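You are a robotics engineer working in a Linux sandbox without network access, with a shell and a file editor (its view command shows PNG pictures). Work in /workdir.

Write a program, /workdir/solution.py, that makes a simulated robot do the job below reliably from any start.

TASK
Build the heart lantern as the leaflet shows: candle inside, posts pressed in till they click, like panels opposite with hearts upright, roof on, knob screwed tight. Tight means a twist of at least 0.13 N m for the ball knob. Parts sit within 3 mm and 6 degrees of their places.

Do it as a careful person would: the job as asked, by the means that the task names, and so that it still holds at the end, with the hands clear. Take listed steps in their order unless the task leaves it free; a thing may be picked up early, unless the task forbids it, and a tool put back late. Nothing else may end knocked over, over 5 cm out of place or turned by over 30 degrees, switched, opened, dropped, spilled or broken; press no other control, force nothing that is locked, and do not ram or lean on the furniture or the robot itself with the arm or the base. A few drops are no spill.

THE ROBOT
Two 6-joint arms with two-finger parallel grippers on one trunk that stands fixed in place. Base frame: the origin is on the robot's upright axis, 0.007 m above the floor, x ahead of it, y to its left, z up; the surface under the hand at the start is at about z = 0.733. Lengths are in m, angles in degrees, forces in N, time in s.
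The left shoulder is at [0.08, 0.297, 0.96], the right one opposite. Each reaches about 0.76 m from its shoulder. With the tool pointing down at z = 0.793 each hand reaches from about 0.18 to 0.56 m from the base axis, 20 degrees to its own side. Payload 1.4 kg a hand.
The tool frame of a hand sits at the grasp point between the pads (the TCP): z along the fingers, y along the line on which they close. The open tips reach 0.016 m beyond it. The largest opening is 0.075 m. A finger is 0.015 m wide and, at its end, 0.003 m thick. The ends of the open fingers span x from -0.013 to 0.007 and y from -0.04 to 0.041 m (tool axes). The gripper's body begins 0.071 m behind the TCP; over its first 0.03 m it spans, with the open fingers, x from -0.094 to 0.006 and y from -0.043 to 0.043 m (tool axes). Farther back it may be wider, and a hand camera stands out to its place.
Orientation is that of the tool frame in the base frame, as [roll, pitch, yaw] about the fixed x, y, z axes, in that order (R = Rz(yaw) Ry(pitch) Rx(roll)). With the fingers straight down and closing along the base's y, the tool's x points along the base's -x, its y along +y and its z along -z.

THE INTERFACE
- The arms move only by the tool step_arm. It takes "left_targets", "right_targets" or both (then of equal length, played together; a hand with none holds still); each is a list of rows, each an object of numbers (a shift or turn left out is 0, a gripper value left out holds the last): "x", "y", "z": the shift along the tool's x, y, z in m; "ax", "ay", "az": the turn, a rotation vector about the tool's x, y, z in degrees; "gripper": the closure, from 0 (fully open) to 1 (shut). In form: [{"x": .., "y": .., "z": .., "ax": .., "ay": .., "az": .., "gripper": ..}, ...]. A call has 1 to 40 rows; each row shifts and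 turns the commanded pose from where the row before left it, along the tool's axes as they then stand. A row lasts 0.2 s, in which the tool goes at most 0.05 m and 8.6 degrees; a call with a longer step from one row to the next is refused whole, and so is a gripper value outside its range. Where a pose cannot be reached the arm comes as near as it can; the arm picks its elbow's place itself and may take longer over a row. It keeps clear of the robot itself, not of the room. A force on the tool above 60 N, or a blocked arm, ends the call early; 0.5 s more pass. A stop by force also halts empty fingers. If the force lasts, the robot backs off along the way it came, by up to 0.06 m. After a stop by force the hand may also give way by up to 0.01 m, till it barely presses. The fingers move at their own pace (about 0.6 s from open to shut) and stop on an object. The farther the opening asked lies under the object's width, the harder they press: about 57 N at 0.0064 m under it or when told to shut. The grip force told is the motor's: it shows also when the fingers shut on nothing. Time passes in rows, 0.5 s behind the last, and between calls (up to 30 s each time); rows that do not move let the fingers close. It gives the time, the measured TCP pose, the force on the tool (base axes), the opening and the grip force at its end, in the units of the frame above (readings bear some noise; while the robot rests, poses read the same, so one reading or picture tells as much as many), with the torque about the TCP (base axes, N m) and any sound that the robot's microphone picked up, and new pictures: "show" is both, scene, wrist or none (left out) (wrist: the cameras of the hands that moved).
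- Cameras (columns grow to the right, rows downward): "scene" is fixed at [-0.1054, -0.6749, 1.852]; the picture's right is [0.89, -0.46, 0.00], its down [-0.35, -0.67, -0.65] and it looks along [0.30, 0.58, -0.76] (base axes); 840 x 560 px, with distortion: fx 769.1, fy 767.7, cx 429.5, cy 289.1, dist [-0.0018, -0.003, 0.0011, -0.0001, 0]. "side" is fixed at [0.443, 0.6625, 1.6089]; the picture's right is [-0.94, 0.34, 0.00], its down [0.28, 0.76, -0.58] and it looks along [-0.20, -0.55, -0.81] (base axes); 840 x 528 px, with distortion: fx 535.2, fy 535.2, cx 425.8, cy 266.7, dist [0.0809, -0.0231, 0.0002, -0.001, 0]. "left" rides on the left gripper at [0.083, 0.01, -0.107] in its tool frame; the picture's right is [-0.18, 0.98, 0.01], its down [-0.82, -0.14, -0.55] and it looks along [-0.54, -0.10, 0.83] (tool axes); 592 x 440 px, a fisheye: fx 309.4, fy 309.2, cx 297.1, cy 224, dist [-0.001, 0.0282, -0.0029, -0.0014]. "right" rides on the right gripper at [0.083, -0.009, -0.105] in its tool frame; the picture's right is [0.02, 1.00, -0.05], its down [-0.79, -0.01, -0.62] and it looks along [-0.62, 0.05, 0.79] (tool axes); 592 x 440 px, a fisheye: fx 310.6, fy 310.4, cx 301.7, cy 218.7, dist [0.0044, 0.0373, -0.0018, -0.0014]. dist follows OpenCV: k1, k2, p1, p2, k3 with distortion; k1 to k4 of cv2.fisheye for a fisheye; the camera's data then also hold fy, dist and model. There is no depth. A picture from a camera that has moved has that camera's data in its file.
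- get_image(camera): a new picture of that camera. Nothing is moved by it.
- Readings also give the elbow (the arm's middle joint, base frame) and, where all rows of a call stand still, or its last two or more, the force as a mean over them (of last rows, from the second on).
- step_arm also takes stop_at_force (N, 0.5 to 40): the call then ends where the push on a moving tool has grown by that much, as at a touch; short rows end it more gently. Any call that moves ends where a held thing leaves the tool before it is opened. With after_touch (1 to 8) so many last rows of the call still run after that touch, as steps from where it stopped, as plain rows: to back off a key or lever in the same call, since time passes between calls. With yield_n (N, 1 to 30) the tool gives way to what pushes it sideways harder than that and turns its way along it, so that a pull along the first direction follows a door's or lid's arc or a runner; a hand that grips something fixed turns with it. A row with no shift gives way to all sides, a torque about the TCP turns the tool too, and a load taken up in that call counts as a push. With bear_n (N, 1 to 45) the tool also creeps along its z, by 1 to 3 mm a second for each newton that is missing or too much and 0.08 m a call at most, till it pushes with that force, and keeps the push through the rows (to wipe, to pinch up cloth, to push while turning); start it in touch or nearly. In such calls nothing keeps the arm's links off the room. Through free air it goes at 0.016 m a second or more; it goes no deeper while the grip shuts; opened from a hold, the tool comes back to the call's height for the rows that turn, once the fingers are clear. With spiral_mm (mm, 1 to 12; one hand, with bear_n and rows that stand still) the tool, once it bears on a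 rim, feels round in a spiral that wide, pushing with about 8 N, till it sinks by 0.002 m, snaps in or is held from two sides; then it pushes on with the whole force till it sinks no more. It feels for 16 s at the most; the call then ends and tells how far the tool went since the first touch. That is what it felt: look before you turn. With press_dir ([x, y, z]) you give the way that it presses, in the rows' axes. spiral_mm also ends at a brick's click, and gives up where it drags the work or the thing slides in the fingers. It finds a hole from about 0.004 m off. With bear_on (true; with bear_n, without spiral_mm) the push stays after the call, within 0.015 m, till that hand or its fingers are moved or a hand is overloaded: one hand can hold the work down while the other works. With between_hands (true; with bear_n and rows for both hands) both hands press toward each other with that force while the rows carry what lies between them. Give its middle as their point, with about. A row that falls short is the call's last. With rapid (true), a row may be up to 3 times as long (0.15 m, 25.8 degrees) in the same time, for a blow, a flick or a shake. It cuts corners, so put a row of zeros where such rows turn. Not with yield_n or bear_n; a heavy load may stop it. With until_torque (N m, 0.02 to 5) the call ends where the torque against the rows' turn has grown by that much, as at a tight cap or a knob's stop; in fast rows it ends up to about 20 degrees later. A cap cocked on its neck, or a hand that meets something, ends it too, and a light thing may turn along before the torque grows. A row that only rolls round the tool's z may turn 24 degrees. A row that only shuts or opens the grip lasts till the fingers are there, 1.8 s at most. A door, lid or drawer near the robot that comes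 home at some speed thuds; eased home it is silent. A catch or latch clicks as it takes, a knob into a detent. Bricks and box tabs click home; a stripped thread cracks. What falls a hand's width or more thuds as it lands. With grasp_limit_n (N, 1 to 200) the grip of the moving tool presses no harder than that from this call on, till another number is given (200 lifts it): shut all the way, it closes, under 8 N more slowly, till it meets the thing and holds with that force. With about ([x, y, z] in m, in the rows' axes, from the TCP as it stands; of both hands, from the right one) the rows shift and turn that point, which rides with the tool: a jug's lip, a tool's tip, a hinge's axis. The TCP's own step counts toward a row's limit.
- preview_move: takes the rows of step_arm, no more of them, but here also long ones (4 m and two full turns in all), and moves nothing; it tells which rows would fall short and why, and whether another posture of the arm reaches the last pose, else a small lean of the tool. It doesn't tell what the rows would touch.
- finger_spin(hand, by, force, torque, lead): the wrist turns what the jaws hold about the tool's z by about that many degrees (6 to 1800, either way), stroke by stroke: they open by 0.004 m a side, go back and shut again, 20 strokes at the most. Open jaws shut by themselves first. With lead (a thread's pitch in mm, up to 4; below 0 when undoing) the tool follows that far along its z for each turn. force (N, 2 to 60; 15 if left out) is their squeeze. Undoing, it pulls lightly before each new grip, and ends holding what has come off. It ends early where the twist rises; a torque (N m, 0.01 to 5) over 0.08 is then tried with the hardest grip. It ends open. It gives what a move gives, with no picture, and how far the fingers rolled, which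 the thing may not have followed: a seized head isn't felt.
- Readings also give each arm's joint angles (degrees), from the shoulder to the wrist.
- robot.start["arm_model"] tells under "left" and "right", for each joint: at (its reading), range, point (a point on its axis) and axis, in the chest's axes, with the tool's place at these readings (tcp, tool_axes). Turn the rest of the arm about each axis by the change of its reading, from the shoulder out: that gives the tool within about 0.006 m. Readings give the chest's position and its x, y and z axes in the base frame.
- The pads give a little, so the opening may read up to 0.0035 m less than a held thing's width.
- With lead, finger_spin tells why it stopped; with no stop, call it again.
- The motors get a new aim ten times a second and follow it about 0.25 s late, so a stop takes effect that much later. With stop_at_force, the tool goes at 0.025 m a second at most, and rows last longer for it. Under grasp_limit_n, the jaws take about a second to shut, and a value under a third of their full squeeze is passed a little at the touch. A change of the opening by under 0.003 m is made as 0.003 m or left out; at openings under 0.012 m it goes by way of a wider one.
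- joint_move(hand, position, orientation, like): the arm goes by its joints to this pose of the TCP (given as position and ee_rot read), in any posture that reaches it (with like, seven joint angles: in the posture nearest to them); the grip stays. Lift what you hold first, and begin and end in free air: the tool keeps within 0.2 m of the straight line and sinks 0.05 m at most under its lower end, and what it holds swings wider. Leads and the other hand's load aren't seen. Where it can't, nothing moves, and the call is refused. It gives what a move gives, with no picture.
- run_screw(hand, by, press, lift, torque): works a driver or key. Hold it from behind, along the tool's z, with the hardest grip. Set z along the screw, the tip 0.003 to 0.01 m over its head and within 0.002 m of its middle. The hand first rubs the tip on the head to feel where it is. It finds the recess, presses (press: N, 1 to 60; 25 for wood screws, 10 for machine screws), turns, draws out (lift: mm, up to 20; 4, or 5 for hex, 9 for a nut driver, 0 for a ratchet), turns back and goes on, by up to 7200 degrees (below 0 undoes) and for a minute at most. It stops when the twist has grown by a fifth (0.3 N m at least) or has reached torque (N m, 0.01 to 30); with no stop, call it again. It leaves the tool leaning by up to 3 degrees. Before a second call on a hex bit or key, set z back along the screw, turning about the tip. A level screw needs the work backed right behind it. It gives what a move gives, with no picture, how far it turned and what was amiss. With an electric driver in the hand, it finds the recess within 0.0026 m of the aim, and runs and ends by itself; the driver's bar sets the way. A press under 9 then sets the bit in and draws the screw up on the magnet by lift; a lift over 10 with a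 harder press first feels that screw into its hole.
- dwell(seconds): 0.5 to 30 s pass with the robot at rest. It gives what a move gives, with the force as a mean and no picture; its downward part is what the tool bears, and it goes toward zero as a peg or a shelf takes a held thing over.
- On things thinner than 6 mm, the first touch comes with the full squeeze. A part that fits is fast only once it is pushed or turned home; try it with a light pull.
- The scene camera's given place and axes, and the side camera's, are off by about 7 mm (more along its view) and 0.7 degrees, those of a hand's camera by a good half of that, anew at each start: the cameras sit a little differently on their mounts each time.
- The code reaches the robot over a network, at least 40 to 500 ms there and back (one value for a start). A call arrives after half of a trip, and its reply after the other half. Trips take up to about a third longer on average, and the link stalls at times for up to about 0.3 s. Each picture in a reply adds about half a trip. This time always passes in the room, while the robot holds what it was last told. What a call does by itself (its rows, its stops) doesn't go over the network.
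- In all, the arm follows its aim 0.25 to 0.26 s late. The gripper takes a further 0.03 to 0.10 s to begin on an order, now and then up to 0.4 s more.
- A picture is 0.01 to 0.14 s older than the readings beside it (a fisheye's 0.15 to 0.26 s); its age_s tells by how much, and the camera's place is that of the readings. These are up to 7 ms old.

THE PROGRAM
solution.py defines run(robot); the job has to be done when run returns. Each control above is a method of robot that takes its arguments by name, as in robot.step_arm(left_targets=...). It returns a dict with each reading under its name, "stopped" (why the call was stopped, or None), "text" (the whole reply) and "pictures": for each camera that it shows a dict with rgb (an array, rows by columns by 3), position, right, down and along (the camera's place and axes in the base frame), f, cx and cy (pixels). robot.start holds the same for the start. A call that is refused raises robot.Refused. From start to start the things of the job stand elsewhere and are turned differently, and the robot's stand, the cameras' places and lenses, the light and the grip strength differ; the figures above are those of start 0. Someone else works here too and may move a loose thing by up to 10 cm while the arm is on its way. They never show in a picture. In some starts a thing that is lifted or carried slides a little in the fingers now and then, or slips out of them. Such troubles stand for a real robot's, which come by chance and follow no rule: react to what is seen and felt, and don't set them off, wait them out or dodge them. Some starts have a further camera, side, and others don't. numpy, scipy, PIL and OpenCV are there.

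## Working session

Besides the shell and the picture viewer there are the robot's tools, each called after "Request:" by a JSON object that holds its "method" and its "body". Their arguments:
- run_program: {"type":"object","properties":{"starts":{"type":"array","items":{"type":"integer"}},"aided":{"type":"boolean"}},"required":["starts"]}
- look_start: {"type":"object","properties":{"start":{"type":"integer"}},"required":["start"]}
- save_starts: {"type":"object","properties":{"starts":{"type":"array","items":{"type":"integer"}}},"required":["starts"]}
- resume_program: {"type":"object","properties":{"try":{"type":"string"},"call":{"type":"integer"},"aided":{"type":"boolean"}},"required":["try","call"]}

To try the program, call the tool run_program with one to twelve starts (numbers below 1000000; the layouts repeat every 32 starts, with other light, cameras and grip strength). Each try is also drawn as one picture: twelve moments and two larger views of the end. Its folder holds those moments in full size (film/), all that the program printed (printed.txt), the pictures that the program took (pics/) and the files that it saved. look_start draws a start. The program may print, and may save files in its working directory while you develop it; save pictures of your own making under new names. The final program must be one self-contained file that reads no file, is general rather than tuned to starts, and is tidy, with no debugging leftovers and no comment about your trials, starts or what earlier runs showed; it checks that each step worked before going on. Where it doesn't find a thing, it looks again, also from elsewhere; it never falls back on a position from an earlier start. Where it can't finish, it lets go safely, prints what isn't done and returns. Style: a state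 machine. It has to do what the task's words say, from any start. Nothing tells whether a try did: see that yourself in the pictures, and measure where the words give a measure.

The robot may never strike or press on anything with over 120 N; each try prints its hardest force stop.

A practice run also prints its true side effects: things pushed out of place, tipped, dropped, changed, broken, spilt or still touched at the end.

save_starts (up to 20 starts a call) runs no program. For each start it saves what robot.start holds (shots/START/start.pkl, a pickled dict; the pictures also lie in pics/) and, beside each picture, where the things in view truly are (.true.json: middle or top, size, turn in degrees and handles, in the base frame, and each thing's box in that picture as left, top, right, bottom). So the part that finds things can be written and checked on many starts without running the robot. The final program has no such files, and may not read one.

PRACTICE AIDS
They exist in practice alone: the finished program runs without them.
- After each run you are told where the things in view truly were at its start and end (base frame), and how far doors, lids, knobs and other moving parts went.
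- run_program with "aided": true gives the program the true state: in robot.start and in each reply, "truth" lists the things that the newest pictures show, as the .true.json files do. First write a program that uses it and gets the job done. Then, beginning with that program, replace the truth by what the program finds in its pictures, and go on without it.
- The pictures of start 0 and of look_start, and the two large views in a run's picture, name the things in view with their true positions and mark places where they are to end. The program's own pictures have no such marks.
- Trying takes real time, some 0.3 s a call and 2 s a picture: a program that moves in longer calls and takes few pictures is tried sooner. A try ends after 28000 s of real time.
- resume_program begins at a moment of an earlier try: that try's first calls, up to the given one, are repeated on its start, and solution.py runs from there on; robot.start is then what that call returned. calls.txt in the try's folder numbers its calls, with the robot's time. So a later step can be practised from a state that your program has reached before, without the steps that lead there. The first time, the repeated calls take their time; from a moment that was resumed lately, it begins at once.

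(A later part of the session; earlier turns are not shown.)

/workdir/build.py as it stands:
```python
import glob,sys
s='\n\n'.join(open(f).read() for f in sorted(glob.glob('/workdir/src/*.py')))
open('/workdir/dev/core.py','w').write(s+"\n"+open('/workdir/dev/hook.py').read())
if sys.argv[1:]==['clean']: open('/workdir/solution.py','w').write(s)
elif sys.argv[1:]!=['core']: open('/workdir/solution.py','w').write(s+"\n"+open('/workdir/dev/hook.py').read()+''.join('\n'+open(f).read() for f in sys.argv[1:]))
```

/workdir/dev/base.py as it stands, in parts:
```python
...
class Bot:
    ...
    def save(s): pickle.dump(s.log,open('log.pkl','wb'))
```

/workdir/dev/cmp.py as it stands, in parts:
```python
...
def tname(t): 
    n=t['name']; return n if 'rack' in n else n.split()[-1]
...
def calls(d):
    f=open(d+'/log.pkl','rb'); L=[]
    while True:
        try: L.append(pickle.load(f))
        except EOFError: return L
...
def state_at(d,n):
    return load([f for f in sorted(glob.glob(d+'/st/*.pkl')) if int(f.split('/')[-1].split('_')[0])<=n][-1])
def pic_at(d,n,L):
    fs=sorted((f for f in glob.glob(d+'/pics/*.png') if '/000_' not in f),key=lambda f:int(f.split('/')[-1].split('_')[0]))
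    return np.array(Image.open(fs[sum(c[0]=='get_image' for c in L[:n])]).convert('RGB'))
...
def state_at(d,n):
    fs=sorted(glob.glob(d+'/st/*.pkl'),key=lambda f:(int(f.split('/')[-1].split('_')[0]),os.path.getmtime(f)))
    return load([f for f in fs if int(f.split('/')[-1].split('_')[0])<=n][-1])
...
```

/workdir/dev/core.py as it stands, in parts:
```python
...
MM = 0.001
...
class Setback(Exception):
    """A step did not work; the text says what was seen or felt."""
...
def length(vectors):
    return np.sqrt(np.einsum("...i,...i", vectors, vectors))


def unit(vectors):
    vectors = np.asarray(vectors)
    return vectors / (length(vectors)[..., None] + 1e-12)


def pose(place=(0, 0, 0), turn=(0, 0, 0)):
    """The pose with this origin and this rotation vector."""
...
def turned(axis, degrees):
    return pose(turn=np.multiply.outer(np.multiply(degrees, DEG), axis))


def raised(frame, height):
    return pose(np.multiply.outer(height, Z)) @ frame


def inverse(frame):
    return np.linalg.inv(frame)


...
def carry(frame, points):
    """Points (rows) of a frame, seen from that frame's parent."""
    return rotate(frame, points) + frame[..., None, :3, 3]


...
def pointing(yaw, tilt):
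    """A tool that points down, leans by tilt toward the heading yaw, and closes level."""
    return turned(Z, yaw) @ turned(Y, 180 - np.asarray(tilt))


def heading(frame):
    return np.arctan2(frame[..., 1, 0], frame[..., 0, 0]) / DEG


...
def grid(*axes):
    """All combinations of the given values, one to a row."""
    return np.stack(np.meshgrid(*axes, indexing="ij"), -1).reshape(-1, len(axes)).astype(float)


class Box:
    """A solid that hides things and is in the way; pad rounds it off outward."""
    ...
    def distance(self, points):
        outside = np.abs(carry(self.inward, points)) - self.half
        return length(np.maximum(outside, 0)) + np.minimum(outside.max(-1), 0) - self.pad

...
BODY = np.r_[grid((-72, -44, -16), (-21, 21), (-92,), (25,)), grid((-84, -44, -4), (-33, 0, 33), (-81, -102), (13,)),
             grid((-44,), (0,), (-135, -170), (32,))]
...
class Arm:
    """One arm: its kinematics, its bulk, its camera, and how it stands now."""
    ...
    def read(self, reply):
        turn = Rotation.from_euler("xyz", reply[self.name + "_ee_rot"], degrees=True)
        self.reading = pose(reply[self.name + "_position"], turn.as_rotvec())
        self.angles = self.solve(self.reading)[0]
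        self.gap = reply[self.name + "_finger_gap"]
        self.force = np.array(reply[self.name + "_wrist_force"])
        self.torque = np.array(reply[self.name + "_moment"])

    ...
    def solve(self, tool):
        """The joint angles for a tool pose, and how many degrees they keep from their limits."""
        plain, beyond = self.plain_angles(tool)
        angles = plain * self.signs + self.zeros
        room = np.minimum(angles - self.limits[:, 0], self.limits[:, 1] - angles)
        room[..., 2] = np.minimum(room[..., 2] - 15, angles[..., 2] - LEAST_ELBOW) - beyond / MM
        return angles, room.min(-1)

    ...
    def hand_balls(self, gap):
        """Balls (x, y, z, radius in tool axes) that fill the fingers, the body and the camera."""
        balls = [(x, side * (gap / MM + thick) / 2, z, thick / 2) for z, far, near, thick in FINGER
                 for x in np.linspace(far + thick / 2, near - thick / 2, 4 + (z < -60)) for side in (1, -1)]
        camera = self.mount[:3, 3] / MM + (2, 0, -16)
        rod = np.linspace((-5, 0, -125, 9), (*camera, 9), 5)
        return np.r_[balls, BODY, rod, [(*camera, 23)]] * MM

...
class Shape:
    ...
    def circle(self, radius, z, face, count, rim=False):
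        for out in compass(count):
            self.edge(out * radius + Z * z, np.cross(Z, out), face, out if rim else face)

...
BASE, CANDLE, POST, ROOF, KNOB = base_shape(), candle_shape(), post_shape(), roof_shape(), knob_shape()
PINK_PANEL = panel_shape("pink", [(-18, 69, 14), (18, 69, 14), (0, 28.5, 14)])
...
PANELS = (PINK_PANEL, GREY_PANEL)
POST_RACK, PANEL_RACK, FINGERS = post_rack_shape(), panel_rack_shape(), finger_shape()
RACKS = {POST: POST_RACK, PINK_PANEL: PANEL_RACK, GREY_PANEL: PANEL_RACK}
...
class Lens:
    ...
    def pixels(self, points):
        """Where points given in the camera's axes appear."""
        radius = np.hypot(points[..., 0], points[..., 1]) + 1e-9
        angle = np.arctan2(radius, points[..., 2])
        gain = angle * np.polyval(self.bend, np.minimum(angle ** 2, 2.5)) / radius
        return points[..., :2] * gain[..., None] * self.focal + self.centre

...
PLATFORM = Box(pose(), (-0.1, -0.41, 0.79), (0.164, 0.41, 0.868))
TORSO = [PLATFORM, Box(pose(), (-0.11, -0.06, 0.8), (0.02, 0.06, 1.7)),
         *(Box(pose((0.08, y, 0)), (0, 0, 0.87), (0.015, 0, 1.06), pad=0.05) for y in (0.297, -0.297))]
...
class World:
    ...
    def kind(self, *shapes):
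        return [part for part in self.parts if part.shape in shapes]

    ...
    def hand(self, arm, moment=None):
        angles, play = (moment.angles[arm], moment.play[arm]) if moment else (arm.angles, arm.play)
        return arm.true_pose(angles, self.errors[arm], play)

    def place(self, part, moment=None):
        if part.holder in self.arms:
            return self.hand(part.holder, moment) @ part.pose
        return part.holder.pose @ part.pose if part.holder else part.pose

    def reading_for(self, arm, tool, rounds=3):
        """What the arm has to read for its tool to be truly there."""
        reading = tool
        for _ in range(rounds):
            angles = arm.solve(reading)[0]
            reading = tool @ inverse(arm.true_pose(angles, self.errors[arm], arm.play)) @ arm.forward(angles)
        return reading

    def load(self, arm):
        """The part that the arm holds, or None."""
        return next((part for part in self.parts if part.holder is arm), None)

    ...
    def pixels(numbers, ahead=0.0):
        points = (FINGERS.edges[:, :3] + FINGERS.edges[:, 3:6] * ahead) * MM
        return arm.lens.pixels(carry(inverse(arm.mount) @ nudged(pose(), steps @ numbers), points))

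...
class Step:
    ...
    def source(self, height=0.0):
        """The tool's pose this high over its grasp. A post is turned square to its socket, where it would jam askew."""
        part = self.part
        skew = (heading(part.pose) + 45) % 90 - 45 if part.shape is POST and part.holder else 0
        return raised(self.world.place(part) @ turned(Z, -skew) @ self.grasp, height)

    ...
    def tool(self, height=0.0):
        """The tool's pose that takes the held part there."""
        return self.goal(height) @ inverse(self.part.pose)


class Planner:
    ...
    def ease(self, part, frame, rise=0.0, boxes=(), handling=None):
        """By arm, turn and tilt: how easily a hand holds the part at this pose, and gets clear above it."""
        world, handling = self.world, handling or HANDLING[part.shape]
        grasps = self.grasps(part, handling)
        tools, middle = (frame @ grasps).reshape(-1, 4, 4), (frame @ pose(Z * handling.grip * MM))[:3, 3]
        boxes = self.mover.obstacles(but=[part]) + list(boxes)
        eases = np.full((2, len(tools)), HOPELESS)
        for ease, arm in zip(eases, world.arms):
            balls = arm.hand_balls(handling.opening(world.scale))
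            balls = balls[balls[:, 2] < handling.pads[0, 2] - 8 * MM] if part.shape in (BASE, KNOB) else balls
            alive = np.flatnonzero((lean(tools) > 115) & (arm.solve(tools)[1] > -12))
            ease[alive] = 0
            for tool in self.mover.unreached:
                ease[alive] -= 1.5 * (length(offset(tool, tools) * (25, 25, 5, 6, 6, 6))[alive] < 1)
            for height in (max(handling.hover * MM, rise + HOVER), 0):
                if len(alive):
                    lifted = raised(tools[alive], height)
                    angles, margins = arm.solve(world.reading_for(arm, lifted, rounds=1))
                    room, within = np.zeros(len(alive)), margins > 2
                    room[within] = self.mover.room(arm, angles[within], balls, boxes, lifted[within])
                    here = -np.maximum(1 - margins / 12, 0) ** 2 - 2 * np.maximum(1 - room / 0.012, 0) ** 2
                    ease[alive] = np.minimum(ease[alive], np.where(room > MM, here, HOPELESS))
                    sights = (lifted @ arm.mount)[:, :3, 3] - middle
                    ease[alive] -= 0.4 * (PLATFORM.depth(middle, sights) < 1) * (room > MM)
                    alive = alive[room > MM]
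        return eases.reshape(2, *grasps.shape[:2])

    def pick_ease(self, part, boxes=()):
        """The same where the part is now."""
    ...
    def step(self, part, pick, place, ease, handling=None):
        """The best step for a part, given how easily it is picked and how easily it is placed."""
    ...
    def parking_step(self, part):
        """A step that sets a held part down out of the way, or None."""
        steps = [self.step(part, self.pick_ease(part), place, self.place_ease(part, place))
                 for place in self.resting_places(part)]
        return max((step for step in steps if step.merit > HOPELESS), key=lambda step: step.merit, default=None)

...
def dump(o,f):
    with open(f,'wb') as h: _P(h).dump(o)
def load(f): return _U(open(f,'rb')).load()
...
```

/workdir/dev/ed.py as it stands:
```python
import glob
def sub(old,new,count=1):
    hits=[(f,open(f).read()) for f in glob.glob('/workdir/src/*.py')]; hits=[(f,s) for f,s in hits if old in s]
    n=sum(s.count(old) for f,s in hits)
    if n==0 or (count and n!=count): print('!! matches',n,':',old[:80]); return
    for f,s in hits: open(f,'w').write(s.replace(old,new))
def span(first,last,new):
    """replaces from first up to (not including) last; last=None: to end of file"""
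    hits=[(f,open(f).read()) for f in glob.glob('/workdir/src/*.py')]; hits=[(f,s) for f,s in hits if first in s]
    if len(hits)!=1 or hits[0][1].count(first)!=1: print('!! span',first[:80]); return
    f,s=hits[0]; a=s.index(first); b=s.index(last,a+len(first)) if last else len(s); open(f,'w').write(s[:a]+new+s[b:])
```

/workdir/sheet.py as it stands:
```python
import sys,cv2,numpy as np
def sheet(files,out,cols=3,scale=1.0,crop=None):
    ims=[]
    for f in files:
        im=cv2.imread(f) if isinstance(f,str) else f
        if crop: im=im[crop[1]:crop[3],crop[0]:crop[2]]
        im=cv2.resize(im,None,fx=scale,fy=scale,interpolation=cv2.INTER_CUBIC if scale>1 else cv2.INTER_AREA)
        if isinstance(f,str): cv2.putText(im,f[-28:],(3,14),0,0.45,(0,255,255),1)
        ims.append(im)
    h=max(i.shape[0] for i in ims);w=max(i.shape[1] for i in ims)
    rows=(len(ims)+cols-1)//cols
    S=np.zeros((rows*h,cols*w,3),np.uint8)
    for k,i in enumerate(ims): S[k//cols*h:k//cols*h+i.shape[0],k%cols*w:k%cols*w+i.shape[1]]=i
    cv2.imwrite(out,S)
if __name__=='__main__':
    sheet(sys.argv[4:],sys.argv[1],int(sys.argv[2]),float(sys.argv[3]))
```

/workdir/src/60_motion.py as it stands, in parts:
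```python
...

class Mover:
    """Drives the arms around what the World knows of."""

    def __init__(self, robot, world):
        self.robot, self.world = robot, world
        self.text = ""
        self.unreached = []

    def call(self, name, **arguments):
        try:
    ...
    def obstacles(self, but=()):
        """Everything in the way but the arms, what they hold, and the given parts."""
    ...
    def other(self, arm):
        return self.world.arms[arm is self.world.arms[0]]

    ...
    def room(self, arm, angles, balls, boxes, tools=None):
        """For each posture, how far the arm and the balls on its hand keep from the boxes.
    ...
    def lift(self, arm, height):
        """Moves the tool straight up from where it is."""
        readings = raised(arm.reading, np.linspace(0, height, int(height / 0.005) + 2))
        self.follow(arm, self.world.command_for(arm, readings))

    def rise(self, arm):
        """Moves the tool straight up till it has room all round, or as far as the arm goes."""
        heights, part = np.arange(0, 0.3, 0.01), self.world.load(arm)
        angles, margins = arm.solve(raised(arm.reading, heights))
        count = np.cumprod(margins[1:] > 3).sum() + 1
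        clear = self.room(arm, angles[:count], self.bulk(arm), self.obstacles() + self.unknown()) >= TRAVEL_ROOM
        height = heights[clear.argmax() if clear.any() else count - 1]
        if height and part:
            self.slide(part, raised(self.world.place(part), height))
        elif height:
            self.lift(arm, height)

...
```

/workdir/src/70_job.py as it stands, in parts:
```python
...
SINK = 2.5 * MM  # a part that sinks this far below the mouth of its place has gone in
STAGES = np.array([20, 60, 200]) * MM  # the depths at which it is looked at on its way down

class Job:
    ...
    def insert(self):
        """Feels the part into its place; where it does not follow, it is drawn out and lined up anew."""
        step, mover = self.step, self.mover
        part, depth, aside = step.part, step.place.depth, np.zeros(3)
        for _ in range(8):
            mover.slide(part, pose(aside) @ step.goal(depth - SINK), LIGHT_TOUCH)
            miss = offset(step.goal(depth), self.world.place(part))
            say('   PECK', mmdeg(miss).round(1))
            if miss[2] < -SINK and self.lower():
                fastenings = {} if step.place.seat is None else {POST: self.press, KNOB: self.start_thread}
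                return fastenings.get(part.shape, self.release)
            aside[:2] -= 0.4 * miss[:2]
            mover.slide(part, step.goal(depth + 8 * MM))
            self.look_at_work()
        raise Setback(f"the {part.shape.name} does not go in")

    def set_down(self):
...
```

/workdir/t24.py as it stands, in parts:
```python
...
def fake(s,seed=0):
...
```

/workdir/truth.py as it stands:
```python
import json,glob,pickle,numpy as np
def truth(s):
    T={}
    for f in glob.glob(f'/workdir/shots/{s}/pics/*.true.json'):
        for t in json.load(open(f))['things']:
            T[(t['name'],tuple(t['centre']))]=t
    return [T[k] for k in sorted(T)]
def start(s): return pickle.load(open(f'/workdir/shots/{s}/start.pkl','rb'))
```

```bash
cd /workdir && export OMP_NUM_THREADS=1 OPENBLAS_NUM_THREADS=1 && cat > /tmp/e.py <<'E'
from ed import *
sub('''        raise Setback(f"the {part.shape.name} does not go in")
''','''        parking = step.place.seat is not None and self.planner.parking_step(part)
        if not parking:
            raise Setback(f"the {part.shape.name} does not go in")
        self.step = parking
        return self.line_up
''')
sub('''        """Feels the part into its place; where it does not follow, it is drawn out and lined up anew."""
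''','''        """Feels the part into its place. Where it does not go in, it is lined up anew, and in the end taken anew."""
''')
sub('[20, 60, 200]','[17, 50, 200]')
E
PYTHONPATH=dev python3 /tmp/e.py && python3 build.py core >/dev/null; cat > t42.py <<'E'
import sys; sys.path.insert(0,'dev')
from cmp import *
import re
for f in sorted(glob.glob('runs/03*/dbg.txt')):
    d=f[:-8]; ns=[int(l.split()[0]) for l in open(f) if "robot's body" in l]
    if not ns: continue
    L=calls(d)
    for n in ns[:7]:
        r=L[n-1][2]; a=Arm('left' if 'left_targets' in L[n-1][1] else 'right',start(0)); a.read(r)
        b=a.hand_balls(a.gap); c=carry(a.reading,b[:,:3]); D=[box.distance(c)-b[:,3] for box in TORSO]; k=np.argmin([x.min() for x in D])
        print(d,n,a.name,k,round(D[k].min()*1000,1),(b[D[k].argmin()]*1000).round(),c[D[k].argmin()].round(3), r['chest position'])
xs=[]
for s in range(32):
    xs.append((s,*[round(t['centre'][0],3) for t in truth(s) if tname(t)=='knob'],*[round(t['centre'][0],3) for t in truth(s) if tname(t)=='candle']))
print([x for x in xs if min(x[1:])<.235])
E
python3 t42.py; grep -i "knob" runs/035_start1024/printed.txt | head; python3 -c "
import sys; sys.path.insert(0,'dev')
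from cmp import *
j=state_at('runs/035_start1024',50); k,=j.world.kind(KNOB); print(k.pose[:3,3], j.world.base.pose[:3,3], heading(j.world.base.pose), j.world.reading_for(j.arms[0],j.step.source(.042))[:3,3], j.step.source(.042)[:3,3])"
```

```text
runs/030_start1 145 left 2 -16.8 [  86.   10. -124.   23.] [0.04 0.25 1.01] [-0.0, -0.0, 0.9599]
runs/030_start1000 53 left 2 -25.7 [  86.   10. -124.   23.] [0.12 0.26 1.  ] [0.0001, 0.0001, 0.96]
runs/030_start1000 330 left 2 -37.5 [  86.   10. -124.   23.] [0.12 0.33 1.02] [0.0001, 0.0001, 0.96]
runs/030_start1003 69 right 3 -63.3 [  84.   -9. -121.   23.] [ 0.1  -0.29  1.03] [0.0001, 0.0, 0.9603]
runs/030_start1003 219 left 2 -29.2 [  86.   10. -124.   23.] [0.07 0.34 1.05] [0.0001, 0.0, 0.9603]
runs/030_start4 186 left 2 -32.6 [  86.   10. -124.   23.] [0.13 0.29 0.99] [0.0, -0.0002, 0.96]
runs/030_start4 303 left 2 -42.1 [  63.    7. -124.    9.] [0.07 0.29 1.07] [0.0, -0.0002, 0.96]
runs/030_start4 557 left 0 -6.8 [  86.   10. -124.   23.] [ 0.18 -0.16  0.87] [0.0, -0.0002, 0.96]
runs/035_start1024 53 left 0 0.6 [  5. -26.  14.   2.] [0.17 0.22 0.79] [-0.0, -0.0002, 0.96]
runs/035_start1024 55 left 0 0.4 [  5. -26.  14.   2.] [0.17 0.22 0.79] [-0.0, -0.0002, 0.96]
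runs/035_start1024 57 left 0 0.1 [  5. -26.  14.   2.] [0.17 0.22 0.79] [-0.0, -0.0002, 0.96]
runs/035_start1024 60 left 0 -1.6 [  5. -32.  14.   2.] [0.16 0.22 0.79] [-0.0, -0.0002, 0.96]
runs/035_start1024 118 left 0 0.9 [  5. -26.  14.   2.] [0.17 0.22 0.79] [-0.0, -0.0002, 0.96]
runs/035_start1024 120 left 0 0.6 [  5. -26.  14.   2.] [0.17 0.22 0.79] [-0.0, -0.0002, 0.96]
runs/035_start1024 122 left 0 0.3 [  5. -26.  14.   2.] [0.17 0.22 0.79] [-0.0, -0.0002, 0.96]
[(0, 0.181, 0.28), (5, 0.2, 0.303), (7, 0.232, 0.185), (8, 0.334, 0.189), (20, 0.269, 0.211), (27, 0.505, 0.214)]
[0.18 0.25 0.74] [0.4  0.19 0.74] 75.85074920091165 [0.18 0.25 0.8 ] [0.18 0.25 0.81]
```

```bash
cd /workdir && export OMP_NUM_THREADS=1 OPENBLAS_NUM_THREADS=1 && cat t24.py && grep -n "def raised" -A4 src/10_geometry.py && python3 -c "
import sys; sys.path.insert(0,'dev')
from cmp import *
for s in (0,32,64,7,39,8,40): print(s,[(tname(t),np.round(t['centre'],3)) for t in truth(s) if tname(t) in('knob','candle')])" && python3 t24.py "(0,5,7,8,20,27)" 1 | cut -c1-400
```

```text
import sys; sys.path.insert(0,'/workdir/dev')
from cmp import *
class R: pass
def fake(s,seed=0):
    r=R(); r.start=start(s); j=Job(r); w=j.world; tr=truth(s); rng=np.random.default_rng(seed+s)
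    by=lambda k:[t for t in tr if tname(t)==k]
    b=by('base')[0]; w.scale=b['size'][0]/.136; w.level=tpose(b)[2,3]
    pools={}
    P=np.array([t['centre'] for t in by('post')]); P=P[np.argsort(-P[:,1])]; yaw=np.arctan2(*(P[-1]-P[0])[1::-1])/DEG; c=P.mean(0)
    if not by('post rack'): tr.append(dict(name='post rack',centre=[c[0],c[1],w.level+.0105],size=[.23,.06,.021],foot_top_z=[w.level,0],yaw=yaw))
    if not by('board'): tr.append(dict(name='board',centre=(pose(c)@turned(Z,yaw)@pose((-.25,-.105,0)))[:3,3],size=[.78,.345,.009],yaw=yaw))
    for p in w.parts:
        n=p.shape.name; k=n if 'rack' in n else n.split()[-1]
        if k not in pools: pools[k]=by(k); rng.shuffle(pools[k])
        if not pools[k]: return None
        p.pose=tpose(pools[k].pop())
        if k=='knob': p.pose[2,3]=w.level
    bd=by('board')
    if not bd: return None
    h=np.r_[bd[0]['size'][:2],0]/2; w.board=Box(pose((*bd[0]['centre'][:2],w.level))@turned(Z,bd[0]['yaw']),-h,h)
    w.surveyed=True
    for a in j.arms: w.errors[a]=ERROR_MEAN+ERROR_SIZE*.8*rng.standard_normal(30)*(seed>0)
    return j
if __name__=='__main__':
  for s in eval(sys.argv[1]):
    j=fake(s,int(sys.argv[2])); out=[]
    if j is None: continue
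    w=j.world; core.say=lambda *a: out.append(str(a[1])) if 'PLAN' not in a[0] else 0; t=time.time()
    may=True
    for k in range(4):
        st=j.planner.opening_step(may)
        if not st: break
        out.append(f'MOVE{st.part.shape.name}{st.part.pose[:2,3]}>{st.goal()[:2,3]}'); st.part.pose=st.goal(); may&=st.part is not w.base
    for sh in ORDER:
        for k in range(7):
            parts=w.kind(*sh)
            if all(p.seat is not None for p in parts): break
            try: st=j.planner.next_step(parts)
            except Setback as e: out.append('FAIL-'+sh[0].name); [(setattr(p,'pose',q.frame),setattr(p,'holder',w.base)) for p,q in zip([p for p in parts if p.seat is None],j.planner.free_seats(parts))]; break
            p=st.part; p.pose=st.place.frame; p.seat=st.place.seat; p.holder=None if p.seat is None else w.base
            g=st.grasp; tilt=round(np.arctan2(-g[2,0],-g[2,2])/DEG)
            out.append(f"{'RELAY-' if p.seat is None else ''}{p.shape.name.split()[-1][:2]}{st.arm.name[0].upper()}{tilt}"+(f'({st.merit:.1f})' if st.merit<-.7 else ''))
            if p.shape is POST and p.seat is not None:
                try: st=j.planner.palm_step(p); out[-1]+=f'/{st.arm.name[0]}{180-lean(st.grasp):.0f}'+(f'({st.merit:.1f})' if st.merit<-1.2 else '')
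                except Setback: out.append('FAIL-palm')
    print(s,*[o.split('/')[-1] for o in out if any(k in o for k in ('(','MOVE','FAIL','RELAY','/'))],flush=True)
26:def raised(frame, height):
27-    return pose(np.multiply.outer(height, Z)) @ frame
28-
29-
30-def inverse(frame):
0 [('knob', array([0.18, 0.25, 0.76])), ('candle', array([0.28, 0.07, 0.79]))]
32 [('knob', array([0.18, 0.25, 0.76])), ('candle', array([0.28, 0.07, 0.79]))]
64 [('knob', array([0.18, 0.25, 0.76])), ('candle', array([0.28, 0.07, 0.79]))]
7 [('knob', array([0.23, 0.03, 0.75])), ('candle', array([0.18, 0.15, 0.78]))]
39 [('knob', array([0.23, 0.03, 0.75])), ('candle', array([0.18, 0.15, 0.78]))]
8 [('knob', array([ 0.33, -0.06,  0.76])), ('candle', array([0.19, 0.24, 0.79]))]
40 [('knob', array([ 0.33, -0.06,  0.76])), ('candle', array([0.19, 0.24, 0.79]))]
0 MOVEknob[0.18 0.25]>[ 0.36 -0.02] MOVEbase[0.4  0.19]>[0.4  0.17] l5 l5 l5 l5
5 l10 l5 l5 l5 RELAY-knL-10
7 MOVEbase[0.34 0.13]>[0.36 0.13] caR40(-1.2) l5 l5 l5 l5
8 caL-10(-2.8) l20 l5 l5 l5
20 l5 l5 l5 l5 paR60(-2.8)
27 l5 l5 l5 l5
```

```bash
cd /workdir && export OMP_NUM_THREADS=1 OPENBLAS_NUM_THREADS=1 && cat > /tmp/e.py <<'E'
from ed import *
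sub('''class Mover:
''','''def withdrawn(tool, height):
    """The tool drawn up by this height. From under the edge of the robot's platform it goes aslant, along its pads."""
    closing = tool[..., :3, 1]
    slant = 0.7 * np.clip(np.minimum(0.235 - tool[..., 0, 3:], 0.86 - tool[..., 2, 3:]) / 0.025, 0, 1)
    return pose(np.asarray(height)[..., None] * (Z + slant * (X - closing * closing[..., :1]))) @ tool


class Mover:
''')
sub('''        """Moves the tool straight up from where it is."""
        readings = raised(arm.reading,''','''        """Moves the tool up from where it is."""
        readings = withdrawn(arm.reading,''')
sub('''        """Moves the tool straight up till it has room''','''        """Moves the tool up till it has room''')
sub('arm.solve(raised(arm.reading, heights))','arm.solve(withdrawn(arm.reading, heights))')
sub('''        if height and part:
''','''        if height and part and part.shape in RACKS:
''')
sub('return raised(self.world.place(part) @ turned(Z, -skew) @ self.grasp, height)','return withdrawn(self.world.place(part) @ turned(Z, -skew) @ self.grasp, height)')
sub('lifted = raised(tools[alive], height)','lifted = withdrawn(tools[alive], height)')
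sub('TORSO = [PLATFORM, Box(','TORSO = [Box(PLATFORM.frame, -PLATFORM.half, PLATFORM.half, pad=3 * MM), Box(')
E
PYTHONPATH=dev python3 /tmp/e.py && python3 build.py core >/dev/null;  python3 t24.py "(0,5,7,8,20,27)" 1 | cut -c1-400 & (export OMP_NUM_THREADS=1; cd /workdir; sleep 3; python3 t24.py "(0,5,7,8,20,27)" 2 | cut -c1-400 > /tmp/o2); wait; cat /tmp/o2
```

```text
0 MOVEknob[0.18 0.25]>[ 0.36 -0.02] MOVEbase[0.4  0.19]>[0.4  0.17] l5 l5 l5 l5
5 l10 l5 l5 l5 RELAY-knL-10
7 MOVEbase[0.34 0.13]>[0.36 0.13] caR-15(-1.1) l5 l5 l5 l5
8 FAIL-candle l20 l5 l5 l5
20 l5 l5 l5 l5 paR60(-2.8)
27 l5 l5 l5 l5
0 MOVEknob[0.18 0.25]>[ 0.36 -0.02] MOVEbase[0.4  0.19]>[0.4  0.17] l5 l5 l5 l5
5 l10 l5 l5 l5 RELAY-knL-20(-0.8)
7 caL-25(-0.8) l5 r5 l5 l5
8 caL-15(-1.7) l25 l5 l5 l5
20 l5 l5 l5 l5
27 l5 l5 l5 l5
```

```bash
cd /workdir && export OMP_NUM_THREADS=1 OPENBLAS_NUM_THREADS=1 && cat > /tmp/e.py <<'E'
from ed import *
span('def withdrawn(tool, height):','(X - closing * closing[..., :1]))) @ tool\n','''def withdrawn(tool, height):
    """The tool drawn up by this height; where it reaches under the edge of the robot's platform, it backs out too."""
    fingers, place = tool[..., :3, 2], tool[..., :3, 3]
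    under = (fingers[..., :1] < -0.1) * np.clip(np.minimum(0.235 - place[..., :1], 0.86 - place[..., 2:]) / 0.025, 0, 1)
    return pose(np.asarray(height)[..., None] * (Z - under * fingers * (1, 1, 0))) @ tool
''')
E
PYTHONPATH=dev python3 /tmp/e.py && python3 build.py core >/dev/null; cat > t43.py <<'E'
from t24 import *
for s in (0,5,7,8):
    o=[]
    for seed in range(1,13):
        j=fake(s,seed); p,=j.world.kind(KNOB if s<6 else CANDLE); e=j.planner.pick_ease(p)
        o.append(round(e.max(),1))
    print(s,*o)
E
python3 t43.py
```

```text
Traceback (most recent call last):
  File "/workdir/t43.py", line 1, in <module>
    from t24 import *
  File "/workdir/t24.py", line 2, in <module>
    from cmp import *
  File "/workdir/dev/cmp.py", line 2, in <module>
    from core import *
  File "/workdir/dev/core.py", line 1152
    (X - closing * closing[..., :1]))) @ tool
                                    ^
SyntaxError: unmatched ')'
```

```bash
cd /workdir && cat dev/ed.py; grep -n "closing \* closing" -B8 -A3 src/60_motion.py; grep -n "def set_down" -A8 src/70_job.py
```

```text
import glob
def sub(old,new,count=1):
    hits=[(f,open(f).read()) for f in glob.glob('/workdir/src/*.py')]; hits=[(f,s) for f,s in hits if old in s]
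    n=sum(s.count(old) for f,s in hits)
    if n==0 or (count and n!=count): print('!! matches',n,':',old[:80]); return
    for f,s in hits: open(f,'w').write(s.replace(old,new))
def span(first,last,new):
    """replaces from first up to (not including) last; last=None: to end of file"""
    hits=[(f,open(f).read()) for f in glob.glob('/workdir/src/*.py')]; hits=[(f,s) for f,s in hits if first in s]
    if len(hits)!=1 or hits[0][1].count(first)!=1: print('!! span',first[:80]); return
    f,s=hits[0]; a=s.index(first); b=s.index(last,a+len(first)) if last else len(s); open(f,'w').write(s[:a]+new+s[b:])
21-    return room.reshape(centres.shape[:2]).min(1, initial=AMPLE_ROOM)
22-
23-
24-def withdrawn(tool, height):
25-    """The tool drawn up by this height; where it reaches under the edge of the robot's platform, it backs out too."""
26-    fingers, place = tool[..., :3, 2], tool[..., :3, 3]
27-    under = (fingers[..., :1] < -0.1) * np.clip(np.minimum(0.235 - place[..., :1], 0.86 - place[..., 2:]) / 0.025, 0, 1)
28-    return pose(np.asarray(height)[..., None] * (Z - under * fingers * (1, 1, 0))) @ tool
29:(X - closing * closing[..., :1]))) @ tool
30-
31-
32-class Mover:
236:    def set_down(self):
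237-        self.mover.slide(self.step.part, self.step.goal(), LIGHT_TOUCH)
238-        return self.release
239-        return {POST: self.press, KNOB: self.start_thread}.get(part.shape, self.release)
240-
241-    def press(self):
242-        step, mover, world = self.step, self.mover, self.world
243-        arm, other, touch = step.arm, mover.other(step.arm), step.arm.reading
244-        force = 3
```

```bash
cd /workdir && export OMP_NUM_THREADS=1 OPENBLAS_NUM_THREADS=1 && sed -i '29d' src/60_motion.py && sed -i '239d' src/70_job.py && python3 build.py core >/dev/null; python3 t43.py
```

```text
0 -0.1 -0.0 -0.7 -0.0 -0.1 -0.0 -0.1 -0.3 -0.1 -0.0 -0.0 -0.1
5 -0.0 -0.0 -0.0 -0.0 -0.0 -0.0 -0.0 -0.0 -0.0 -0.0 -0.0 -0.0
7 -0.6 -0.3 -0.0 -0.0 -0.7 -0.0 -0.5 -0.4 -0.8 -10.0 -0.0 -0.0
8 -10.0 -0.9 -1.7 -10.0 -1.2 -10.0 -1.5 -1.7 -10.0 -1.7 -1.2 -10.0
```

```bash
cd /workdir && export OMP_NUM_THREADS=1 OPENBLAS_NUM_THREADS=1 && cat > t44.py <<'E'
from t24 import *
for s,seeds in ((8,(1,4,6,9,12,3)),(7,(10,))):
    for seed in seeds:
        j=fake(s,seed); w=j.world; p,=w.kind(CANDLE); out=[]
        for a in j.arms:
          for short in (0,14,19):
            G=grid(np.arange(0,360,5),np.arange(-60,61,5))
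            T=p.pose@pose(Z*.042*w.scale)@turned(Z,G[:,0]-heading(p.pose))@pointing(0,G[:,1])@pose((.003,0,-(3+short)*MM))
            best=np.full(len(T),1.); 
            for h in (0,.068-short*MM):
                U=withdrawn(T,h); q,m=a.solve(w.reading_for(a,U)); ok=m>2; r=np.full(len(T),-1.)
                r[ok]=j.mover.room(a,q[ok],a.hand_balls((44*w.scale+12)*MM),j.mover.obstacles(but=[p]),U[ok]); best=np.minimum(best,r)
            out.append(f'{a.name[0]}{short}:{G[best.argmax()].astype(int)}{best.max()*1000:.0f}')
        print(s,seed,((w.reading_for(j.arms[0],T[10])-T[10])[0,3]*1000).round(),*out)
print(j.arms[0].limits)
E
python3 t44.py; python3 -c "
from PIL import Image
a=Image.open('shots/8/pics/000_left.png'); b=Image.open('shots/7/pics/000_left.png'); c=Image.new('RGB',(1184,440)); c.paste(a,(0,0)); c.paste(b,(592,0)); c.save('v/b.jpg')"
```

```text
8 1 -4.0 l0:[ 20 -10]-1 l14:[ 20 -15]-0 l19:[ 20 -15]1 r0:[145  60]-11 r14:[145  55]-6 r19:[145  55]-2
8 4 -8.0 l0:[ 15 -15]-4 l14:[  0 -20]-2 l19:[ 15 -15]-2 r0:[140  60]-6 r14:[145  55]3 r19:[145  55]6
8 6 -4.0 l0:[ 20 -15]1 l14:[ 20 -15]-0 l19:[ 20 -15]1 r0:[320 -25]-8 r14:[145  55]-1 r19:[145  55]2
8 9 -13.0 l0:[ 15 -15]-10 l14:[  0 -20]-4 l19:[  0 -20]-3 r0:[320 -35]-11 r14:[145  55]-8 r19:[145  55]-4
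8 12 -5.0 l0:[ 25 -10]-6 l14:[315 -45]-3 l19:[315 -45]-0 r0:[140  50]-7 r14:[140  55]1 r19:[145  55]6
8 3 5.0 l0:[ 25 -10]3 l14:[ 25 -10]4 l19:[335 -20]6 r0:[320 -35]-9 r14:[145  55]-8 r19:[145  55]-5
7 10 -11.0 l0:[355 -20]0 l14:[355 -35]1 l19:[  0 -45]1 r0:[  0 -10]-2 r14:[ 0 -5]-2 r19:[160  50]-1
[[-148.  173.]
 [ -88.  118.]
 [   2.  175.]
 [ -88.   88.]
 [   2.  178.]
 [-118.  118.]]
```

View /workdir/v/b.jpg

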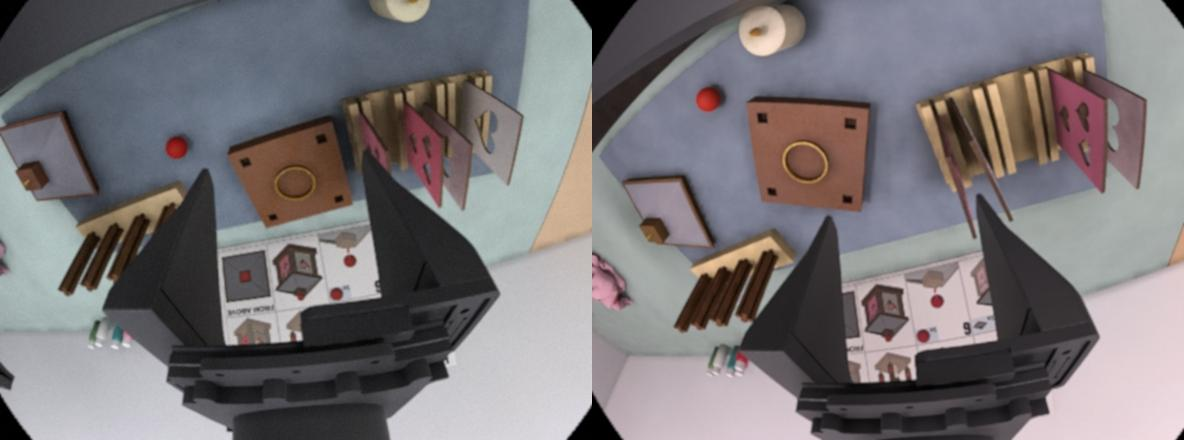

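```bash
cd /workdir && export OMP_NUM_THREADS=1 OPENBLAS_NUM_THREADS=1 && cat > t45.py <<'E'
import sys; sys.path.insert(0,'dev')
from cmp import *
C=[]
for f in sorted(glob.glob('runs/035_*/st/*_insert.pkl')):
    j=load(f); s=j.step; a=s.arm; o=j.mover.other(a); T=j.world.hand(a); cam=j.world.hand(o)@o.mount
    p=carry(T,np.array([[-.06,0,-.05]])); v=p[0]-cam[:3,3]; loc=carry(inverse(cam),p); px=o.lens.pixels(loc)[0]
    if 90<px[0]<500 and 70<px[1]<230: C.append((abs(unit(v)@T[:3,1])-length(v),f))
ims=[]
for m,f in sorted(C)[::-1][:4]:
    j=load(f); d=f.split('/st')[0]; n=int(f.split('/')[-1][:3]); L=calls(d); a=j.step.arm; o=j.mover.other(a)
    rgb=pic_at(d,n-1+j.arms.index(o),L); T=j.world.hand(a); cam=j.world.hand(o)@o.mount
    side=np.sign((cam[:3,3]-T[:3,3])@T[:3,1])
    xs,zs=np.meshgrid(np.arange(-120,125,.4),np.arange(-160,25,.4))
    P=np.c_[xs.ravel(),np.full(xs.size,side*(a.gap/2/MM+12)),zs.ravel()]*MM
    px=o.lens.pixels(carry(inverse(cam)@T,P)).reshape(*xs.shape,2).astype(np.float32)
    im=cv2.remap(np.uint8(255*(rgb/255)**.55),px[...,0],px[...,1],cv2.INTER_CUBIC)[...,::-1].copy()
    for b in a.hand_balls(a.gap)/MM: cv2.circle(im,(int((b[0]+120)/.4),int((b[2]+160)/.4)),int(b[3]/.4),(0,255,255),1)
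    ims.append(im); print(f,m)
cv2.imwrite('v/b.jpg',np.vstack([np.hstack(ims[:2]),np.hstack(ims[2:])]))
E
python3 t45.py
```

```text
runs/035_start1038/st/564_insert.pkl 0.7352438520777279
runs/035_start1023/st/076_insert.pkl 0.6761506042729392
runs/035_start1033/st/150_insert.pkl 0.6049160421060275
runs/035_start1033/st/544_insert.pkl 0.6044909035537146
```

View /workdir/v/b.jpg

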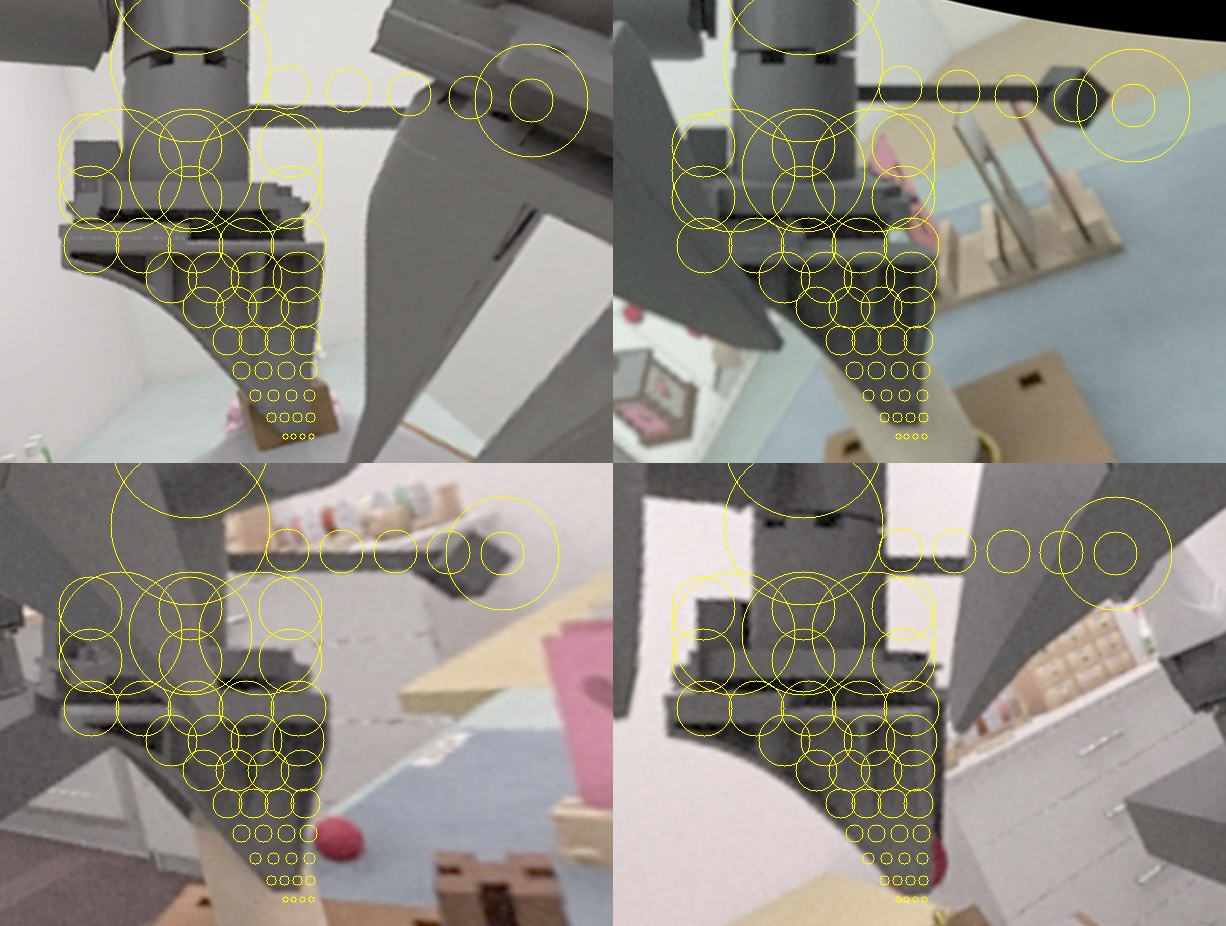

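```bash
cd /workdir && export OMP_NUM_THREADS=1 OPENBLAS_NUM_THREADS=1 && cat > /tmp/e.py <<'E'
from ed import *
sub("return np.r_[balls, BODY, rod, [(*camera, 23)]] * MM","return np.r_[balls, BODY, rod, [(*camera + y * Y, 17) for y in (-8, 8)]] * MM")
sub("pad=3 * MM), Box(","pad=2 * MM), Box(")
E
PYTHONPATH=dev python3 /tmp/e.py && python3 build.py core >/dev/null; cat > t46.py <<'E'
import sys; sys.path.insert(0,'dev')
from cmp import *
E=[]
for d in sorted(glob.glob('runs/03[135]_*')):
    j=state_at(d,60); w=j.world
    if w.base.pose is not None: E.append(([w.errors[a] for a in j.arms],[a.mount for a in j.arms],w.level))
pickle.dump(E,open('v/errors.pkl','wb')); print(len(E),np.round(sorted(e[2]*1000 for e in E)))
E
python3 t46.py; cat > t43.py <<'E'
from t24 import *
E=pickle.load(open('v/errors.pkl','rb'))
def real(s,k):
    j=fake(s,0); w=j.world; e,m,level=E[k]
    for a,x,y in zip(j.arms,e,m): w.errors[a]=x; a.mount=y
    for p in w.parts: p.pose=raised(p.pose,level-w.level)
    w.board=Box(raised(w.board.frame,level-w.level),-w.board.half,w.board.half); w.level=level
    return j
if __name__=='__main__':
  for s in (0,7,8):
    o=[]
    for k in range(len(E)):
        j=real(s,k); p,=j.world.kind(KNOB if s<6 else CANDLE); e=j.planner.pick_ease(p)
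        o.append(round(e.max(),1))
    print(s,*sorted(o)[:20])
E
python3 t43.py
```

```text
32 [738. 739. 740. 742. 742. 743. 743. 743. 743. 744. 744. 744. 746. 747. 747. 748. 748. 748. 749. 750. 750. 753. 753. 754. 756. 756. 758. 758. 759. 759. 760. 764.]
0 -1.5 -0.2 -0.1 -0.1 -0.1 -0.1 -0.1 -0.1 -0.1 -0.0 -0.0 -0.0 -0.0 -0.0 -0.0 -0.0 -0.0 -0.0 -0.0 -0.0
7 -1.3 -0.9 -0.8 -0.7 -0.5 -0.4 -0.3 -0.3 -0.3 -0.3 -0.3 -0.3 -0.2 -0.2 -0.1 -0.1 -0.1 -0.0 -0.0 -0.0
8 -10.0 -10.0 -10.0 -10.0 -10.0 -10.0 -10.0 -10.0 -10.0 -10.0 -10.0 -10.0 -1.7 -1.7 -1.5 -1.5 -1.4 -1.3 -1.3 -1.3
```

```bash
cd /workdir && export OMP_NUM_THREADS=1 OPENBLAS_NUM_THREADS=1 && cat > t44.py <<'E'
from t43 import *
for k in range(len(E)):
    j=real(8,k); w=j.world; p,=w.kind(CANDLE); out=[]
    if j.planner.pick_ease(p).max()>-5: continue
    for a in j.arms:
      for short,x in ((14,-3),(20,-3),(8,-10)):
        G=grid(np.arange(0,360,7.5),np.arange(-60,66,5))
        T=p.pose@pose(Z*.042*w.scale)@turned(Z,G[:,0]-heading(p.pose))@pointing(0,G[:,1])@pose((-x*MM,0,-(3+short)*MM))
        best=np.full(len(T),1.); 
        for h in (0,.068):
            U=withdrawn(T,h); q,m=a.solve(w.reading_for(a,U)); ok=m>2; r=np.full(len(T),-1.)
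            r[ok]=j.mover.room(a,q[ok],a.hand_balls((44*w.scale+16)*MM),j.mover.obstacles(but=[p]),U[ok]); best=np.minimum(best,r)
        out.append(f'{a.name[0]}{short}:{G[best.argmax()].astype(int)}{best.max()*1000:.0f}')
    print(k,round(w.level,3),((w.reading_for(j.arms[0],T[10])-T[10])[:3,3]*1000).round(),*out)
print([(q.shape.name,q.pose[:3,3],round(heading(q.pose))) for q in w.kind(*PANELS,BASE,PANEL_RACK)],w.scale)
E
python3 t44.py
```

```text
1 0.743 [-8.  3.  7.] l14:[ 15 -15]-1 l20:[ 15 -15]0 l8:[  0 -20]-1 r14:[142  65]-10 r20:[142  60]-6 r8:[142  65]-9
2 0.753 [-4.  0. -2.] l14:[ 22 -15]-1 l20:[337 -25]0 l8:[  0 -20]-3 r14:[142  55]-1 r20:[142  55]3 r8:[142  50]-2
6 0.76 [-5. -6. -1.] l14:[ 15 -15]2 l20:[ 15 -15]3 l8:[  7 -20]-2 r14:[142  60]0 r20:[142  55]3 r8:[142  45]-1
9 0.739 [-7.  8.  3.] l14:[  0 -20]-2 l20:[337 -20]-1 l8:[  7 -20]-3 r14:[322 -40]-12 r20:[322 -40]-8 r8:[142  65]-11
10 0.744 [-19.  -1.   3.] l14:[  0 -20]-4 l20:[  0 -20]-3 l8:[  0 -25]-11 r14:[142  55]-1 r20:[142  55]3 r8:[142  50]0
11 0.75 [-6. -3. -0.] l14:[  0 -20]-2 l20:[337 -25]-2 l8:[  0 -25]-5 r14:[142  60]-1 r20:[142  55]2 r8:[142  45]-2
13 0.74 [-9.  9. -1.] l14:[  0 -20]-2 l20:[337 -25]-2 l8:[345 -20]-7 r14:[142  60]-4 r20:[142  60]-1 r8:[142  55]-3
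18 0.743 [-5.  1.  2.] l14:[ 15 -15]2 l20:[ 15 -15]3 l8:[  0 -20]-0 r14:[142  65]-12 r20:[142  60]-10 r8:[142  65]-12
25 0.758 [-3. -6.  1.] l14:[ 30 -20]-1 l20:[ 30 -20]1 l8:[ 15 -20]-3 r14:[142  55]1 r20:[142  55]5 r8:[142  50]1
28 0.75 [-5.  3.  1.] l14:[345 -15]-1 l20:[337 -20]1 l8:[  0 -20]-0 r14:[142  60]-6 r20:[142  60]-1 r8:[142  50]-6
29 0.753 [-4.  1. -2.] l14:[  0 -20]-2 l20:[337 -25]0 l8:[ 15 -20]-5 r14:[142  60]-1 r20:[142  55]2 r8:[142  50]-2
30 0.743 [-2.  6.  2.] l14:[330 -30]0 l20:[337 -20]3 l8:[  0 -20]-3 r14:[142  55]-11 r20:[142  55]-9 r8:[142  65]-11
[('base', array([0.42, 0.09, 0.74]), -81), ('pink panel', array([0.37, 0.2 , 0.75]), 8), ('grey panel', array([0.36, 0.26, 0.75]), 8), ('pink panel', array([0.34, 0.35, 0.75]), 6), ('grey panel', array([0.37, 0.29, 0.75]), 7), ('panel rack', array([0.36, 0.29, 0.74]), 98)] 1.0808823529411764
```

```bash
cd /workdir && export OMP_NUM_THREADS=1 OPENBLAS_NUM_THREADS=1 && cat > t44.py <<'E'
from t43 import *
for k in (9,10):
    j=real(8,k); w=j.world; p,=w.kind(CANDLE); a=j.arms[0]; short=14
    for g in ((15,-15),(0,-20),(0,-30),(345,-30),(330,-30),(30,-20),(45,-25),(315,-40)):
        T=p.pose@pose(Z*.042*w.scale)@turned(Z,g[0]-heading(p.pose))@pointing(0,g[1])@pose((.003,0,-(3+short)*MM)); out=[]
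        for h in (0,.068):
            U=withdrawn(T,h); Rd=w.reading_for(a,U); q,m=a.solve(Rd); b=a.hand_balls((44*w.scale+16)*MM)
            for nm,F,B in (('plat',Rd,TORSO),('true',U,[PLATFORM]),('obj',U,j.mover.obstacles(but=[p])[1:])):
                D=np.min([x.distance(carry(F,b[:,:3]))-b[:,3] for x in B],0)
                if D.min()<.006: out.append(f'{nm}@{h} {D.min()*1000:.0f} {(b[D.argmin(),:3]*1000).astype(int)}')
        print(k,g,round(m),*out)
print(PINK_PANEL.pad,PINK_PANEL.solids)
E
python3 t44.py
```

```text
9 (15, -15) 27 plat@0 -3 [  84   14 -123] obj@0 3 [ -84  -33 -102]
9 (0, -20) 23 plat@0 4 [  84   14 -123] obj@0 -2 [ -84    0 -102]
9 (0, -30) 15 obj@0 -10 [-72  21 -92] obj@0.068 -5 [-83  43 -62]
9 (345, -30) 14 plat@0 2 [  4 -33  14] obj@0 -7 [-84  33 -81] obj@0.068 -4 [-83  43 -62]
9 (330, -30) 14 plat@0 -4 [  4 -33  14] true@0 2 [  4 -33  14] obj@0 0 [ -84   33 -102] obj@0.068 2 [-83  43 -62]
9 (30, -20) 26 plat@0 -7 [ 4 33 14] true@0 2 [ 4 33 14] obj@0 4 [-83 -43 -62]
9 (45, -25) 25 plat@0 -13 [ 4 33  7] true@0 -2 [ 4 33  7] plat@0.068 6 [ 4 33 14]
9 (315, -40) 6 plat@0 -6 [  4 -33  14] true@0 -2 [  4 -33  14] obj@0.068 5 [-62  43 -62]
10 (15, -15) 26 plat@0 -12 [ 4 33 14] obj@0 3 [ -84  -33 -102] plat@0.068 1 [  84   18 -126]
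10 (0, -20) 22 plat@0 -4 [  84   18 -126] obj@0 -2 [ -84    0 -102]
10 (0, -30) 15 plat@0 -1 [  4 -33  14] obj@0 -10 [-72  21 -92] obj@0.068 -5 [-83  43 -62]
10 (345, -30) 14 plat@0 -10 [  4 -33  14] obj@0 -7 [-84  33 -81] obj@0.068 -4 [-83  43 -62]
10 (330, -30) 14 plat@0 -17 [  4 -33  14] true@0 2 [  4 -33  14] obj@0 0 [ -84   33 -102] obj@0.068 2 [-83  43 -62]
10 (30, -20) 25 plat@0 -16 [ 4 33  7] true@0 1 [ 4 33 14] obj@0 4 [-83 -43 -62] plat@0.068 3 [ 4 33 14]
10 (45, -25) 24 plat@0 -21 [ 4 33  7] true@0 -4 [ 4 33 14] plat@0.068 -1 [ 4 33 14]
10 (315, -40) 6 plat@0 -20 [  4 -33  14] true@0 -3 [  4 -33  14] obj@0.068 5 [-62  43 -62]
0 [(array([-44.,  -2.,   0.]), array([ 44.,   2., 117.]))]
```

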